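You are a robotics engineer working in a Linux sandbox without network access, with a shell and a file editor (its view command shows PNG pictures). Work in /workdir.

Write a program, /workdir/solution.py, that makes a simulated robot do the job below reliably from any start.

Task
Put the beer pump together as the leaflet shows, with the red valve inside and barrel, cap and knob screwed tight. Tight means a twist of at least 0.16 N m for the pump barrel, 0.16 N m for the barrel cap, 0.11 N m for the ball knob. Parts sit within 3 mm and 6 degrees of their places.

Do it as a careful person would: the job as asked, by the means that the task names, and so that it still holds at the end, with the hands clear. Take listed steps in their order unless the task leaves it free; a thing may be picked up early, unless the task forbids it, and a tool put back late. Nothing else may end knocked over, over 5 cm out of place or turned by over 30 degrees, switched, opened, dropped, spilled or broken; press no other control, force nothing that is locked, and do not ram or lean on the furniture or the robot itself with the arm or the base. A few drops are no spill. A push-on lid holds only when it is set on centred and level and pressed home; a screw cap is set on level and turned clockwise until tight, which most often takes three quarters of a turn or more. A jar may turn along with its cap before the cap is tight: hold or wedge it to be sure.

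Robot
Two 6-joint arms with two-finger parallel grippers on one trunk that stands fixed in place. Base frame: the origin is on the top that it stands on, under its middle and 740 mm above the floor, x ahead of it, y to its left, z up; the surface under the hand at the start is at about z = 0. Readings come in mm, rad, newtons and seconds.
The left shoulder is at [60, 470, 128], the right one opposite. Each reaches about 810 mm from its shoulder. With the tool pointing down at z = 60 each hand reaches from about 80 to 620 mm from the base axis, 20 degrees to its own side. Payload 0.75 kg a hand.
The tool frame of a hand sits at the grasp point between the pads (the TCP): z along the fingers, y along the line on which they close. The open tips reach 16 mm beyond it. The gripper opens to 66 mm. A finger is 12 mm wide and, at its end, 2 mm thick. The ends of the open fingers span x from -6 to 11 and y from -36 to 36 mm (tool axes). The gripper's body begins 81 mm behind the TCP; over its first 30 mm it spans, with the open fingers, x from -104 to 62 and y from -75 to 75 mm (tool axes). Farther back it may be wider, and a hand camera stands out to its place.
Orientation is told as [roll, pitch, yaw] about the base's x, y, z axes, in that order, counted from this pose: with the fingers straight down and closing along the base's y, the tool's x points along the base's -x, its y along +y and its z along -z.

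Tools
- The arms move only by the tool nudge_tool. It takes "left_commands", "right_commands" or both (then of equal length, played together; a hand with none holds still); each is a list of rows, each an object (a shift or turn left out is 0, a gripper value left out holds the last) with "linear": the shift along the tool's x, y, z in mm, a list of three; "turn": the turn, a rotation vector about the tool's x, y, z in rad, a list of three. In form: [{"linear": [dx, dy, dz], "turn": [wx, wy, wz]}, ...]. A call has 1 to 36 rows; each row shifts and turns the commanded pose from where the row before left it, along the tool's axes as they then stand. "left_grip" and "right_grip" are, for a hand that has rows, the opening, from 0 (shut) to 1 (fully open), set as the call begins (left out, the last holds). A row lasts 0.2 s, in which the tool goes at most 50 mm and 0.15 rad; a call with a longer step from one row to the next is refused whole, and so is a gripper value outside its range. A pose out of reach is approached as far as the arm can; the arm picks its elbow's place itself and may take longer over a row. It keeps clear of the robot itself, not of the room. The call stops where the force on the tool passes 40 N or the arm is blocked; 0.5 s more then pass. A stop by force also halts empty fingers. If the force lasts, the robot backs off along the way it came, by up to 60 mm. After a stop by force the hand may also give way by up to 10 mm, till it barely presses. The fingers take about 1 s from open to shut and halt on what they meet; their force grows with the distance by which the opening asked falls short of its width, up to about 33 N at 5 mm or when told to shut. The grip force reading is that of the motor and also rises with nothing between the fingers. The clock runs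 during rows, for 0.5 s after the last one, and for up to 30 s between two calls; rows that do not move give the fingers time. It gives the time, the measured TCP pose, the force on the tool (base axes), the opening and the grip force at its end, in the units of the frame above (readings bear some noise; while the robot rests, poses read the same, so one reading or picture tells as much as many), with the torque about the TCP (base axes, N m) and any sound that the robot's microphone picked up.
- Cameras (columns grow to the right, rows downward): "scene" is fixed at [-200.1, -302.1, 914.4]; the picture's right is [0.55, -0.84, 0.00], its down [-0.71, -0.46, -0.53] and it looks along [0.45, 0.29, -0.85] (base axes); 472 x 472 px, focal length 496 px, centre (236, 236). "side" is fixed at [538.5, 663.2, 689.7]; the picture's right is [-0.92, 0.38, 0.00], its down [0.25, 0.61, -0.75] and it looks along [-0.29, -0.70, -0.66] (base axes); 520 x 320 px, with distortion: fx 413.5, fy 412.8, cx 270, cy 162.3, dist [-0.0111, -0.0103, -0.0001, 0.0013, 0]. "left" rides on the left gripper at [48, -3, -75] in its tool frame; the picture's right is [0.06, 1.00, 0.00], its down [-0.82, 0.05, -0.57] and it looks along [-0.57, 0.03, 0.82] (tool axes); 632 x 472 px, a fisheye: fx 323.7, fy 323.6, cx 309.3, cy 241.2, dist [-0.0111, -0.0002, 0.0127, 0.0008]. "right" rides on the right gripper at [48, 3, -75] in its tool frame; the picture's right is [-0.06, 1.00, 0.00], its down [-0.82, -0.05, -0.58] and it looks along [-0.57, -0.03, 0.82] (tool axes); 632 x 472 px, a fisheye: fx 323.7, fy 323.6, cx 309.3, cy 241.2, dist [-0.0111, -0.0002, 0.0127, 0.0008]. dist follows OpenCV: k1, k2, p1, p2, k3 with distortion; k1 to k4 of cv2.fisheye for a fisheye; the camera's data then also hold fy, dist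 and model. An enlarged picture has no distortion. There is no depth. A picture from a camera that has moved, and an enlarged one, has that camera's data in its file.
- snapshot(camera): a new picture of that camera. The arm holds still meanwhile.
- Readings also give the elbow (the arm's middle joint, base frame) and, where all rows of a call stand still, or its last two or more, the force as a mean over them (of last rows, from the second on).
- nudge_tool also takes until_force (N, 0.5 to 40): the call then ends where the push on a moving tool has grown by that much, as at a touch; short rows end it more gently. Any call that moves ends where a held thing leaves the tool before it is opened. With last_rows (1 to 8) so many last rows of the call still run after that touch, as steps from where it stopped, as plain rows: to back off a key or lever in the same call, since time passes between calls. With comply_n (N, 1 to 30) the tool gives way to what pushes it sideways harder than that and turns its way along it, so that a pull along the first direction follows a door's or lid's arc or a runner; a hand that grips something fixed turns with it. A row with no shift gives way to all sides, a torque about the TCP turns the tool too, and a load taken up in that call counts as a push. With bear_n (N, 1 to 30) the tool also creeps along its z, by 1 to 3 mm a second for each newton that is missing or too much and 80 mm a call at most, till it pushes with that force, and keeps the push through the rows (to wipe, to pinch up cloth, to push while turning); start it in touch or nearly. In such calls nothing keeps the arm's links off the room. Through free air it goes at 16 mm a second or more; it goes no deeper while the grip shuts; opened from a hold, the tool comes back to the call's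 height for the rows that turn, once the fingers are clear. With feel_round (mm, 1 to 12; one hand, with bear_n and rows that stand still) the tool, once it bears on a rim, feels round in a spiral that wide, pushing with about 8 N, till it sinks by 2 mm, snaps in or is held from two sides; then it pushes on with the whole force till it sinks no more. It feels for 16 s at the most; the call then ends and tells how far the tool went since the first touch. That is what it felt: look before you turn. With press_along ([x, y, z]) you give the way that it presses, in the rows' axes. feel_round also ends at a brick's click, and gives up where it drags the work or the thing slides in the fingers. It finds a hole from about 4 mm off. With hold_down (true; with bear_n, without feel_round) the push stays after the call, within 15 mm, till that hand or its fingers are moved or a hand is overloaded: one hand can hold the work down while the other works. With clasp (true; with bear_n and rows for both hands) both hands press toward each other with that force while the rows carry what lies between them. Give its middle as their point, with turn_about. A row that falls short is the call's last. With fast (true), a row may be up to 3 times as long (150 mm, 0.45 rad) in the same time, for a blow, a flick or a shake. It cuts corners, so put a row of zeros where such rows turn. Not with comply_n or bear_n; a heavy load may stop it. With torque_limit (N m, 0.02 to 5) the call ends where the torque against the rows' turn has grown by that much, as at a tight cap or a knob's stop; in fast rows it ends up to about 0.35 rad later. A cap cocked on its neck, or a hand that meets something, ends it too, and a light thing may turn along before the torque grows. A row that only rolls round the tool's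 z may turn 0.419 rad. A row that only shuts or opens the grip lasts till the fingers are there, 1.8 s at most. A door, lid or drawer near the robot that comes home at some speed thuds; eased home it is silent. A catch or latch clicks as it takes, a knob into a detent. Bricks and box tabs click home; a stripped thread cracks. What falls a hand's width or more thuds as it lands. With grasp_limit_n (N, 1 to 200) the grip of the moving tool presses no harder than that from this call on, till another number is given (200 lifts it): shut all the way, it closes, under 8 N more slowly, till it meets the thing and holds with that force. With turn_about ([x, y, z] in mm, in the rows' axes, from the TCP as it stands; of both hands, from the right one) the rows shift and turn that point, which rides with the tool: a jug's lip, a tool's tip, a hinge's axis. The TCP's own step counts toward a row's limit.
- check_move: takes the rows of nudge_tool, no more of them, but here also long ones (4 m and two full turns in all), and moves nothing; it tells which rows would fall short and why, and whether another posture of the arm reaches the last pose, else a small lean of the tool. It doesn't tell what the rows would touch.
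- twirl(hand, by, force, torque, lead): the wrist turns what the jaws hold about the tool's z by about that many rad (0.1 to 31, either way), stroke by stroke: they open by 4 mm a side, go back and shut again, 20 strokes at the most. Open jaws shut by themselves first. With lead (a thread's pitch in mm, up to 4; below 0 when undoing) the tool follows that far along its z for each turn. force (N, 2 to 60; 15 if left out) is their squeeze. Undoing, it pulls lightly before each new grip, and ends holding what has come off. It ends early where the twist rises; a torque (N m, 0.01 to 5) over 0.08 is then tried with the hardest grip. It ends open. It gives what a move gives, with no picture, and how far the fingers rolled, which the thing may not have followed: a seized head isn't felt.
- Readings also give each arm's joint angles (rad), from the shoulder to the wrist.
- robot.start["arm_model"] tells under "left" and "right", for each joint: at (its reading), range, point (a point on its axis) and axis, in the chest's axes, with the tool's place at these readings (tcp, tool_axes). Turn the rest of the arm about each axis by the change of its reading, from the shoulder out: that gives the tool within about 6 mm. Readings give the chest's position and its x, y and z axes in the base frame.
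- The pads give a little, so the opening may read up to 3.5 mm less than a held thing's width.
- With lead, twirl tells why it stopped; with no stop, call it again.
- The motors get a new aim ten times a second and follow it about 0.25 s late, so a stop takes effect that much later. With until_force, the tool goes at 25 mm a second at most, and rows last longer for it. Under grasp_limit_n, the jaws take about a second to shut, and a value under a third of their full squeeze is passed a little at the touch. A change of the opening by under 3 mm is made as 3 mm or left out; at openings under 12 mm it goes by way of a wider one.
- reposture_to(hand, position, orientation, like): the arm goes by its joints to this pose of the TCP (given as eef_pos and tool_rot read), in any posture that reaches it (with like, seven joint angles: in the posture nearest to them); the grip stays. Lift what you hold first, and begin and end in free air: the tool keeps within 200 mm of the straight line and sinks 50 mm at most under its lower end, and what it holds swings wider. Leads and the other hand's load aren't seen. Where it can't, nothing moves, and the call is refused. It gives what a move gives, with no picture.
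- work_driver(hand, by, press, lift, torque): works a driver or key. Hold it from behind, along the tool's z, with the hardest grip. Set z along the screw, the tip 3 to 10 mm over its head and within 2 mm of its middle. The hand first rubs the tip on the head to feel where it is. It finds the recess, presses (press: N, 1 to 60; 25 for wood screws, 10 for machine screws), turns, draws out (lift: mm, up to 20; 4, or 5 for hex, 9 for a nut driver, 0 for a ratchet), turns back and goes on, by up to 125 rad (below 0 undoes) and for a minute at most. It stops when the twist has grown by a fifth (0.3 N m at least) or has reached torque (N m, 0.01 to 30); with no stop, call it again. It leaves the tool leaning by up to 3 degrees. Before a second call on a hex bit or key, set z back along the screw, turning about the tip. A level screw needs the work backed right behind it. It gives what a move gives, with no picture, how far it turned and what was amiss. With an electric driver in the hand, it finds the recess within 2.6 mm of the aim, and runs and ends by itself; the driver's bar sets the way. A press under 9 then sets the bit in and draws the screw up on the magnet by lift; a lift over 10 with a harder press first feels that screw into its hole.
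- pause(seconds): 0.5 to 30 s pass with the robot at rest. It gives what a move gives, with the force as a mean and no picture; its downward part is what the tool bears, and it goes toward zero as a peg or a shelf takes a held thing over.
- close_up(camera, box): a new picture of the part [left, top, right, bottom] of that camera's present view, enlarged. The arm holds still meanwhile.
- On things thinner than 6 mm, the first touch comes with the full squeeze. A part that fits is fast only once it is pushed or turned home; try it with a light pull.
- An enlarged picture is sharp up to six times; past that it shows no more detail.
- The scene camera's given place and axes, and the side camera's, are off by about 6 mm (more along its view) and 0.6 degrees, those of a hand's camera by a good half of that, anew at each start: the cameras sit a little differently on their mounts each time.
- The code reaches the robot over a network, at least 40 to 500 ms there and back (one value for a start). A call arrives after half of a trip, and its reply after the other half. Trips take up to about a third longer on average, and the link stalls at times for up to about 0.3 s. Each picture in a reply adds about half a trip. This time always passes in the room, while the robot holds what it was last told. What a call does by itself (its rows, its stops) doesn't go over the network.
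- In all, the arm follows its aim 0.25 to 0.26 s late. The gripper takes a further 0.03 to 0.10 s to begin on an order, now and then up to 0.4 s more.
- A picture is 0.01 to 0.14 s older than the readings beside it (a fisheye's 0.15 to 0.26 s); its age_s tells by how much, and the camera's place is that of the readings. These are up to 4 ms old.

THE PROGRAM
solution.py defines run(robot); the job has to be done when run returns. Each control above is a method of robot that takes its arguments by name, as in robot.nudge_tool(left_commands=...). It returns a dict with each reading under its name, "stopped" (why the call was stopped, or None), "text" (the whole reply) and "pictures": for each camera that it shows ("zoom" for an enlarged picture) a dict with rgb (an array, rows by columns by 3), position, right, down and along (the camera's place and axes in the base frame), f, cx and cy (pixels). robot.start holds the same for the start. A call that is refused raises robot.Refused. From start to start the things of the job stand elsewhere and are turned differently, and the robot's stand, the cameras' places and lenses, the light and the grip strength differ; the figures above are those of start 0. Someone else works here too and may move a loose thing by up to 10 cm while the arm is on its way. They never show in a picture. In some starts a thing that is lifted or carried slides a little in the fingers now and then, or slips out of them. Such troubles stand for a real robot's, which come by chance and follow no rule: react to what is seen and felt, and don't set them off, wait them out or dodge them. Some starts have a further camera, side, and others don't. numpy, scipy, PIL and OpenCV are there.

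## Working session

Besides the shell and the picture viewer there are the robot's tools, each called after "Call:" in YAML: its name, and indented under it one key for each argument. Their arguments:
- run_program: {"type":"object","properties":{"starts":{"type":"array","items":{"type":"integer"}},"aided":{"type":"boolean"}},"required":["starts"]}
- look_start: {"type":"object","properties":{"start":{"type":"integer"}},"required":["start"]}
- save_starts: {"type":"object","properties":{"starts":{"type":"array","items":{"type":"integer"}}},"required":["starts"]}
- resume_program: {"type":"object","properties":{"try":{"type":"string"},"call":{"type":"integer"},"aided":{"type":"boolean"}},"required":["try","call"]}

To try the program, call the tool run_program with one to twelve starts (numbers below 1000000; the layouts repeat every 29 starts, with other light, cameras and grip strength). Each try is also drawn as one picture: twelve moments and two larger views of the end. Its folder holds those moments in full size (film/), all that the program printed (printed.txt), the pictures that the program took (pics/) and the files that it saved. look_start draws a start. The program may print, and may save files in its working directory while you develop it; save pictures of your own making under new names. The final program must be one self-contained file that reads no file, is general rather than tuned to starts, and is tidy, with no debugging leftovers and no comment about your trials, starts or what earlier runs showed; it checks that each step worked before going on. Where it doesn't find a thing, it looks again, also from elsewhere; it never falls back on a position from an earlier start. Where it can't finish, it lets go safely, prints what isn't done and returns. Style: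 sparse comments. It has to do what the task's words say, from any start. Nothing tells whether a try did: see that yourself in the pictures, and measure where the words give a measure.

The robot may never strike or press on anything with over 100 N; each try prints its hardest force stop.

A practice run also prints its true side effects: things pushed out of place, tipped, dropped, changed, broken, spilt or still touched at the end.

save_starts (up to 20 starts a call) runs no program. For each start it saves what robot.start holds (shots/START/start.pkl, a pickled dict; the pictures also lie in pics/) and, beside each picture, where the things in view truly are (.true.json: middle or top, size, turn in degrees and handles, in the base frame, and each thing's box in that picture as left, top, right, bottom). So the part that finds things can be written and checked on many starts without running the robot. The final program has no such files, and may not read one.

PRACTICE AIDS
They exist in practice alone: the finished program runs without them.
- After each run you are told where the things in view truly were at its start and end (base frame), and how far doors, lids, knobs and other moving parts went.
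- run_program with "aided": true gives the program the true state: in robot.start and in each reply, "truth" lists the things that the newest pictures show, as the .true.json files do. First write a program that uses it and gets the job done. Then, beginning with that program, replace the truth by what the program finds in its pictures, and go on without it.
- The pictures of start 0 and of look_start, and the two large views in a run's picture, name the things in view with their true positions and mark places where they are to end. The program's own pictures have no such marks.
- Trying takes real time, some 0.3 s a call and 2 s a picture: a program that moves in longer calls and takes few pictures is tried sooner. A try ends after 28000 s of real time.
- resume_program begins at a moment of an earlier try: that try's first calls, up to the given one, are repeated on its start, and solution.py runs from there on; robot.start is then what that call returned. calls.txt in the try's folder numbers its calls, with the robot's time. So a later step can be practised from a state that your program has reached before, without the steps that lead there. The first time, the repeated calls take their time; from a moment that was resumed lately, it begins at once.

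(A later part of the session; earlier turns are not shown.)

```bash
cd /workdir && for f in e6 e7 e8 e9 e10 e11 e12 e13 e14 e15 e16; do echo "#### $f"; cat exp/$f.py; done; ls runs; ls shots/0 shots/0/pics; cat shots/0/pics/*scene*.true.json | head -c 2500
```

```text
#### e6
def run(robot):
    w = W.load(robot, "/workdir/runs/013_start0/ck_body.pkl"); L, R = w.arms
    try: Handling.pick(w, L, Grip(w.valve, w.valve.holds[0]))
    except Trouble as e: w.valve.pose = Pose([355, 102, 0])
    w.pick(L, Grip(w.valve, w.valve.holds[0])); w.inspect_held(L); w.save("valve")
    seat = w.body.pose @ Pose([0, 0, 71])
    take = w.takes(L, L.held, spun(seat.moved(20 * UP), ALL_ROUND), (w.body,))
    L.go(take[1]); w.inspect_held(L)
    w.inspect(L, w.body)
    seat = w.body.pose @ Pose([0, 0, 71])
    tool = matched(take[1], L.held.pose, seat)
    L.settle(tool.moved(16 * UP), 0.5)
    w.save("over")
    Q = w.lookouts(R, seat.at(15), 110, 160, 3000, lean=1.5, want=15)
    q = max(Q, key=lambda q: (R.pose_at(q) @ R.mount).p[2] * -1)
    R.go(q); rec(R.close_up(seat.at(18), 30), "side check valve", pose=pp(L.pose @ L.held.pose))
    for dz in (10, 5, 0, -5):
        L.line(tool.moved(dz * UP), 3); w.rest()
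        print(dz, (L.pose @ L.held.pose).p - seat.p, L.force)
    rec(R.close_up(seat.at(18), 30), "side check valve", pose=pp(L.pose @ L.held.pose))
    w.let_go(L, L.held)
    rec(R.close_up(seat.at(18), 30), "side check valve", pose=pp(seat))
    w.valve.pose = seat
    w.save("valve_in")
#### e7
def run(robot):
    w = W.load(robot, "/workdir/runs/015_start0/ck_valve_in.pkl"); L, R = w.arms
    w.valve.pose = w.body.pose @ Pose([0, 0, 71.5])
    t0 = time.process_time()
    w.shift(w.barrel, w.barrel.rests[0], w.merit(L, w.barrel)); print("cpu", time.process_time() - t0)
    w.save("barrel_up")
    w.park(R)
    w.pick(L, Grip(w.barrel, w.barrel.holds[0])); w.inspect_held(L)
    seat = w.body.pose @ Pose([0, 0, 72])
    take = w.takes(L, L.held, spun(seat.moved(35 * UP), ALL_ROUND), (w.body, w.valve))
    L.go(take[1]); w.inspect_held(L)
    opts = [(w.takes(R, g, [w.body.pose], (w.valve,)), g) for g in w.wing_grips()]
    opts = [(t[0], g.slant, t[1], g) for t, g in opts if t and (t[1].p - w.body.pose.p)[:2] @ t[1].z[:2] < 0]
    print([(round(o[0], 2), round(o[1], 1)) for o in opts])
    _, _, tool, g = max(opts, key=lambda o: o[0])
    R.go(g.backed(tool), grip=g.opening); w.inspect(R, w.body)
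    tool = w.body.pose @ g.pose.inv()
    R.line(tool.moved(-3 * tool.z), 12); R.settle(tool, 0.7); R.grip(0)
    w.save("barrel_over")
    w.side(R, seat.at(10), "side pump body", 50, w.body.pose)
#### e8
def run(robot):
    w = W.load(robot, "/workdir/runs/016_start0/ck_barrel_up.pkl"); L, R = w.arms
    w.park(R)
    w.pick(L, Grip(w.barrel, w.barrel.holds[0]))
    seat = w.body.pose @ Pose([0, 0, 72])
    take = w.takes(L, L.held, spun(seat.moved(35 * UP), ALL_ROUND), (w.body, w.valve))
    L.go(take[1]); w.inspect_held(L)
    tool = matched(L.pose, L.held.pose, seat)
    L.settle(tool.moved(27 * UP), 0.7, L.held.pose.p)
    w.lower(L, tool, 3)
    w.inspect_held(L); print("barrel at", (L.pose @ L.held.pose).p - seat.p)
    grips = [g for g in w.wing_grips() if (g.pose.inv().p @ g.pose.inv().z - 35 * g.pose.inv().z[2]) < 0]
    tb, g, _ = w.steady(R, grips, [w.body.pose], w.sweep(L, L.held, [seat, seat.moved(10 * UP)]), (w.valve,))
    R.go(g.backed(tb), grip=g.opening); w.inspect(R, w.body)
    tb = w.body.pose @ g.pose.inv()
    R.line(tb.moved(-3 * tb.z), 12); R.settle(tb, 0.7); R.grip(0)
    w.save("barrel_on")
    def log(r):
        print("q6 %.2f" % L.q[5], L.pose.p - tool.p, "F", L.force, "Tz %.2f" % r["left_wrist_torque"][2], "B", R.pose.p - b0, R.force, r["stopped"])
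    b0 = R.pose.p
    for stroke in range(5):
        while L.q[5] > -2.7:
            r = w.roll(L, min(1.2, L.q[5] + 2.85), 2.5, 0.06, torque_limit=0.18); log(r)
            if r["stopped"]: break
        if r["stopped"]: break
        L.grip(60); w.roll(L, -(2.85 - L.q[5])); L.grip(0); print("regrip", L.width)
    print(w.brief(r))
    w.side(R, seat.at(12), "side", 30)
    print(truth_of(w.call("snapshot", camera="scene")).get("pump barrel"))
    w.save("barrel_tight")
    for k in range(12):
        r = w.roll(L, 0.04, 0, 0.02); log(r); print(w.brief(r)[60:])
    print(truth_of(w.call("snapshot", camera="scene")).get("pump barrel"))
#### e9
def run(robot):
    w = W.load(robot, "/workdir/runs/012_start0/ck_cal.pkl"); L, R = w.arms
    out = []
    def log(a, tag, pr=False):
        w.call("pause", seconds=0.6); r = w.last
        out.append((a.hand, tag, a.aim_q.copy(), a.q.copy(), a.force.copy(), vec(*r[a.hand + "_wrist_torque"])))
        if pr: print(tag, a.read.p - a.aim.p, a.force, vec(*r[a.hand + "_wrist_torque"]))
    for p, R0 in (((260, -200), tool_axes(1.0)), ((330, -330), tool_axes(1.3, 0.25)), ((300, -100), tool_axes(2.5, -0.3))):
        P = Pose([*p, 30], R0); R.go(P, grip=0); R.settle(P.moved(-10 * UP)); log(R, "free", True)
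        for d in [(0, 0, -4)] * 3 + [(5, 0, 0), (-10, 0, 0), (5, 5, 0), (0, -10, 0), (0, 5, 0)]:
            R.command([R.aim.moved(vec(*d) / 2), R.aim.moved(vec(*d))]); log(R, "press")
        for d in ((.05, 0, 0), (-.1, 0, 0), (.05, .05, 0), (0, -.1, 0), (0, .05, 0)):
            R.command([R.aim @ Pose([0, 0, 0], rot(d))]); log(R, "press")
        R.command([R.aim.moved(UP * 20), R.aim.moved(UP * 40)]); log(R, "free", True)
    # hold the body, press, then open
    w.park(R); g = Grip(w.body, w.body.holds[0]); take = w.takes(L, g, w.faces(w.body, w.body.pose))
    L.go(g.backed(take[1]), grip=66); L.line(take[1]); L.settle(take[1]); L.grip(0); log(L, "free", True)
    L.command([L.aim.moved(-4 * UP), L.aim.moved(-8 * UP)]); log(L, "press", True)
    r = L.grip(66); print(w.brief(r), L.read.p - L.aim.p, L.force); log(L, "x", True)
    L.command([L.aim] * 3); log(L, "x", True)
    L.command([L.aim.moved(UP * 8)]); log(L, "x", True)
    L.grip(0); log(L, "x", True)
    a0 = L.aim
    r = L.command([L.aim.moved(-2 * k * UP) for k in range(1, 12)], until_force=4.0); print(w.brief(r), L.read.p - a0.p, L.force); log(L, "x", True)
    L.command([L.aim] * 3); log(L, "x", True)
    pickle.dump(out, open("stiff.pkl", "wb"))
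#### e10
def run(robot):
    w = W.load(robot, "/workdir/runs/021_start0/ck_barrel_tight.pkl"); L, R = w.arms
    w.barrel.pose = w.body.pose @ Pose([0, 0, 72])
    w.let_go(L, L.held)
    F = None
    v = L.close_up([w.barrel.pose.at(130), w.barrel.pose.at(100)], 30)
    F = fit([v], w.barrel.shape, w.barrel.pose, [3, 3, .5, .003, .003, .01], shift=4); rec(v, "mouth pump barrel", pose=pp(F.pose))
    print("mouth", F.share, F.pose.at(130) - w.barrel.pose.at(130))
    w.pick(L, Grip(w.plunger, w.plunger.holds[0]))
    seat = w.body.pose @ Pose([0, 0, 202])
    tool = w.over(L, seat, (15, -105), (w.barrel,))
    L.go(tool.moved(15 * UP)); w.inspect_held(L)
    tool = matched(L.pose, L.held.pose, seat)
    L.settle(tool.moved(6 * UP), 0.7, L.held.pose.p)
    w.side(L, seat.p, "own pump plunger", 35, L.pose @ L.held.pose)
    w.side(R, seat.p, "side pump plunger", 35, L.pose @ L.held.pose)
    w.save("plunger_over")
    for z in np.arange(0, -125, -6):
        r = L.line(tool.moved(z * UP), 3, learn=False, ease=False); w.rest()
        print(z, (L.pose @ L.held.pose).p - seat.p, L.force, L.width)
        if L.force[2] > 14: break
    print(truth_of(w.call("snapshot", camera="scene")).get("pump plunger"))
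    w.side(R, seat.at(20), "side pump plunger", 55, L.pose @ L.held.pose)
    w.save("plunger_in")
#### e11
def run(robot):
    w = W.load(robot, "/workdir/runs/023_start0/ck_plunger_in.pkl"); L, R = w.arms
    seat = w.body.pose @ Pose([0, 0, 94])
    tool = matched(L.pose, L.held.pose, seat)
    L.settle(tool.moved(1 * UP), 0.7)
    w.plunger.pose = seat
    w.let_go(L, L.held)
    R.grip(38); R.line(R.pose.moved(-50 * R.pose.z), 14)
    v = L.close_up([seat.at(176)], 20); rec(v, "tip pump plunger", pose=pp(seat))
    print(truth_of(w.call("snapshot", camera="scene")).get("pump plunger"))
    w.shift(w.cap, w.cap.rests[0], w.merit(L, w.cap))
    w.shift(w.knob, w.knob.rests[0], w.merit(L, w.knob))
    w.park(R)
    w.save("cap_ready")
    w.pick(L, Grip(w.cap, w.cap.holds[0]))
    seat = w.body.pose @ Pose([0, 0, 190])
    tool = w.over(L, seat, (92, 0), (w.barrel, w.plunger))
    L.go(tool.moved(92 * UP)); w.inspect_held(L)
    tool = matched(L.pose, L.held.pose, seat)
    L.settle(tool.moved(85 * UP), 0.7, L.held.pose.p)
    for q in tour(w.lookouts(R, seat.at(80), 130, 250, 2500, lean=1.6), R.q, 2):
        R.go(q); w.side(R, seat.at(80), "side barrel cap", 40, L.pose @ L.held.pose)
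    w.save("cap_over")
#### e12
def run(robot):
    w = W.load(robot, "/workdir/runs/024_start0/ck_cap_over.pkl"); L, R = w.arms
    seat = w.body.pose @ Pose([0, 0, 190])
    tool = matched(L.pose, L.held.pose, seat)
    for z in np.r_[np.arange(75, 50, -4), 40, 30, 20, np.arange(14, -12, -3)]:
        r = L.line(tool.moved(z * UP), 3, learn=False, ease=False); w.rest()
        print(z, (L.pose @ L.held.pose).p - seat.p, L.force, L.width)
        if L.force[2] > 6: break
    print(truth_of(w.call("snapshot", camera="scene")).get("barrel cap"))
    grips = [g for g in w.wing_grips() if (g.pose.inv().p @ g.pose.inv().z - 35 * g.pose.inv().z[2]) < 0]
    tb, g, _ = w.steady(R, grips, [w.body.pose], w.sweep(L, L.held, [seat, seat.moved(10 * UP)]), (w.valve,))
    R.go(g.backed(tb), grip=g.opening); w.inspect(R, w.body)
    tb = w.body.pose @ g.pose.inv()
    R.line(tb.moved(-3 * tb.z), 12); R.settle(tb, 0.7); R.grip(0)
    w.save("cap_on")
    def log(r):
        print("q6 %.2f" % L.q[5], L.pose.p - tool.p, "F", L.force, "Tz %.2f" % r["left_wrist_torque"][2], "B", R.pose.p - b0, R.force, r["stopped"])
    b0 = R.pose.p
    for stroke in range(5):
        while L.q[5] > -2.7:
            r = w.roll(L, min(1.2, L.q[5] + 2.85), 2.5, 0.06, torque_limit=0.18); log(r)
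            if r["stopped"]: break
        if r["stopped"]: break
        L.grip(66); w.roll(L, -(2.85 - L.q[5])); L.grip(0); print("regrip", L.width)
    print(w.brief(r))
    print(truth_of(w.call("snapshot", camera="scene")).get("barrel cap"))
    w.save("cap_tight")
#### e13
def run(robot):
    w = W.load(robot, "/workdir/runs/025_start0/ck_cap_tight.pkl"); L, R = w.arms
    w.cap.pose = w.body.pose @ Pose([0, 0, 190])
    for k in range(3):
        r = w.roll(L, 0.03, 0, 0.02); print(r["left_wrist_torque"], L.q[5])
    w.let_go(L, L.held)
    R.grip(38); R.line(R.pose.moved(-50 * R.pose.z), 14)
    w.pick(L, Grip(w.knob, w.knob.holds[0]))
    seat = w.body.pose @ Pose([0, 0, 260])
    tool = w.over(L, seat, (25, 0), (w.barrel, w.plunger, w.cap), 2.7)
    L.go(tool.moved(25 * UP))
    tool = matched(L.pose, L.held.pose, seat)
    L.settle(tool.moved(15 * UP), 0.7, L.held.pose.p)
    grips = [Grip(w.plunger, (140, 8, d), s * k) for s in np.arange(1.1, 1.6, 0.1) for k in (1, -1) for d in (4,)]
    tb, g, face = w.steady(R, grips, spun(w.plunger.pose, ALL_ROUND), w.sweep(L, L.held, [seat, seat.moved(10 * UP)]), (w.cap, w.barrel))
    R.go(g.backed(tb), grip=g.opening); w.side(R, seat.at(5), "side ball knob", 50, L.pose @ L.held.pose)
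    R.line(tb.moved(-3 * tb.z), 12); R.settle(tb, 0.7); w.side(R, seat.at(5), "side pump plunger", 50, w.plunger.pose)
    R.grip(0); w.side(R, seat.at(5), "side ball knob", 50, L.pose @ L.held.pose)
    print("R", R.width, R.pose.p - tb.p)
    w.save("knob_over")
    for z in np.arange(12, -12, -2):
        r = L.line(tool.moved(z * UP), 3, learn=False, ease=False); w.rest()
        print(z, (L.pose @ L.held.pose).p - seat.p, L.force, L.width)
        if L.force[2] > 5: break
    w.side(R, seat.at(5), "side ball knob", 50, L.pose @ L.held.pose)
    print(truth_of(w.call("snapshot", camera="scene")).get("ball knob"))
    w.save("knob_on")
#### e14
def run(robot):
    w = W.load(robot, "/workdir/runs/027_start0/ck_knob_on.pkl"); L, R = w.arms
    seat = w.body.pose @ Pose([0, 0, 260])
    tool = matched(L.pose, L.held.pose, seat)
    def log(r):
        print("q6 %.2f" % L.q[5], L.pose.p - tool.p, "F", L.force, "Tz %.2f" % r["left_wrist_torque"][2], "B", R.pose.p - b0, r["right_wrist_torque"][2], L.width, R.width, r["stopped"] and "STOP")
    b0 = R.pose.p
    for stroke in range(7):
        while L.q[5] > -2.7:
            r = w.roll(L, min(1.92, L.q[5] + 2.85), 1.25, 0.06, torque_limit=0.1); log(r)
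            if r["stopped"]: break
        T = truth_of(w.call("snapshot", camera="scene")); print([(T[k]["yaw"], T[k]["foot_top_z"]) for k in ("ball knob", "pump plunger") if k in T])
        if r["stopped"]: break
        L.grip(55); w.roll(L, -(2.85 - L.q[5])); L.grip(0)
    w.save("knob_tight")
    for k in range(10):
        r = w.roll(L, 0.03, 0, 0.02); log(r)
        if k % 3 == 0: T = truth_of(w.call("snapshot", camera="scene")); print([(T[k]["yaw"], T[k]["foot_top_z"]) for k in ("ball knob", "pump plunger") if k in T])
#### e15
def run(robot):
    w = W.load(robot, "/workdir/runs/028_start0/ck_knob_tight.pkl"); L, R = w.arms
    def rel(tag):
        T = truth_of(w.call("snapshot", camera="right")); k, p = T["ball knob"], T["pump plunger"]
        print(tag, "rel", (k["yaw"] - p["yaw"]) % 360, p["foot_top_z"], k["foot_top_z"], "body", T.get("pump barrel", {}).get("yaw"), "F", L.force, R.force, "w", L.width, R.width)
    def mean(n=5, step=0.05):
        t = [(r["left_wrist_torque"][2], r["right_wrist_torque"][2]) for r in (w.roll(L, step, 0, 0.06) for _ in range(n))]
        print("  Tz", np.array(t)[:, 0], np.mean(t[1:], 0))
    def limits(ls):
        for lim in ls:
            w.roll(L, -0.03); r = w.roll(L, 0.36, 0, 0.03, torque_limit=lim); print("  lim", lim, r["stopped"] and r["stopped"][:18])
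            if not r["stopped"]: break
    rel("start"); mean(); limits((0.03, 0.05, 0.07, 0.09))
    for d in (8, 5, 5):
        L.command([L.aim.moved(-d * UP / 2), L.aim.moved(-d * UP)]); mean(7, 0.08); rel("push")
    L.grip(55); mean(7, 0.08)
    w.roll(L, -(2.85 - L.q[5]))
    R.grip(20); R.line(R.pose.moved(14 * R.pose.z), 6); R.grip(0); L.grip(0)
    mean(7, 0.08); rel("deep"); limits((0.05, 0.07, 0.09, 0.11, 0.13))
    L.grip(55); R.grip(20); R.line(R.pose.moved(14 * R.pose.z), 6); R.grip(0); L.grip(0)
    mean(7, 0.08); rel("deeper"); limits((0.05, 0.07, 0.09, 0.11, 0.13))
#### e16
def torques(a, r):
    p, R, elbow, wrist, axes = chain(a.hand, a.q)
    O = np.array([shoulder(a.hand)] * 2 + [elbow] + [wrist] * 3)
    return np.cross(axes, p - O) / 1000, axes
def run(robot):
    w = W.load(robot, "/workdir/runs/025_start0/ck_cap_tight.pkl"); L, R = w.arms
    q0 = L.aim_q.copy()
    def show(tag):
        r = w.call("pause", seconds=1.5); Jv, Jw = torques(L, r)
        tau = Jv @ L.force + Jw @ vec(*r["left_wrist_torque"])
        print(tag, "lag", ((L.aim_q - L.q) * 1000).round(1), "tau", tau.round(2), "F", L.force.round(1), L.pose.p.round(1))
    show("start")
    Jv, _ = torques(L, None); print(Jv[:, 2])
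    for F in (4, 8, 12, 16, 20, 12, 4, 0):
        L.command([forward("left", q0 - 7e-3 * F * Jv[:, 2])]); show(F)
    for j in (0, 3, 4, 5):
        for d in (0.012, -0.012):
            L.command([forward("left", q0 + d * np.eye(6)[j])]); show((j, d))
003_start0
004_start0
005_start16
005_start20
005_start9
006_start20
007_start20
008_start20
008_start38
008_start74
009_start0
010_start0
011_start0
012_start0
013_start0
014_start0
015_start0
016_start0
017_start0
018_start0
019_start0
020_start0
021_start0
022_start0
023_start0
024_start0
025_start0
026_start0
027_start0
028_start0
029_start0
030_start0
shots/0:
pics
start.pkl

shots/0/pics:
000_left.json
000_left.png
000_left.true.json
000_right.json
000_right.png
000_right.true.json
000_scene.json
000_scene.png
000_scene.true.json
000_side.json
000_side.png
000_side.true.json
{"time_s": 0.0, "things": [{"name": "check valve", "centre": [416.0, 99.0, 12.0], "size": [21.0, 21.0, 23.0], "yaw": 15.0, "tilt": 0, "foot_top_z": [0.0, 23.0], "box": [232, 169, 241, 180]}, {"name": "pump plunger", "centre": [447.0, 149.0, 88.0], "size": [31.0, 31.0, 176.0], "yaw": 139.0, "tilt": 0, "foot_top_z": [0.0, 176.0], "box": [220, 105, 233, 165]}, {"name": "pump barrel", "centre": [433.0, -95.0, 21.0], "size": [44.0, 44.0, 130.0], "yaw": -46.0, "tilt": 92, "foot_top_z": [-3.0, 45.0], "box": [283, 193, 346, 220]}, {"name": "barrel cap", "centre": [92.0, -149.0, 12.0], "size": [48.0, 48.0, 23.0], "yaw": -48.0, "tilt": 0, "foot_top_z": [0.0, 23.0], "box": [239, 332, 265, 359]}, {"name": "ball knob", "centre": [155.0, 29.0, 17.0], "size": [35.0, 35.0, 45.0], "yaw": -99.0, "tilt": 78, "foot_top_z": [-5.0, 38.0], "box": [185, 262, 207, 283]}, {"name": "beer pump body", "centre": [293.0, 50.0, 42.0], "size": [136.0, 102.0, 84.0], "yaw": -90.0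, "tilt": 0, "foot_top_z": [0.0, 84.0], "box": [202, 191, 257, 235]}, {"name": "drying block", "centre": [315.0, 295.0, 9.0], "size": [150.0, 56.0, 18.0], "yaw": -90.0, "tilt": 0, "foot_top_z": [0.0, 18.0], "box": [111, 146, 176, 192]}, {"name": "leaflet", "centre": [634.0, 70.0, 133.0], "size": [420.0, 193.0, 265.0], "yaw": -94.0, "tilt": 0, "foot_top_z": [0.0, 265.0], "box": [212, 0, 411, 191]}]}
```

```bash
cd /workdir && python - <<'E'
import cv2,numpy as np
ims=[]
for n in (0,3,10,18):
    row=[cv2.imread(f'shots/{n}/pics/000_{c}.png') for c in ('left','right','scene')]
    ims.append(np.hstack(row))
cv2.imwrite('v/a.png',np.vstack(ims))
E
```

```text
(no output)
```

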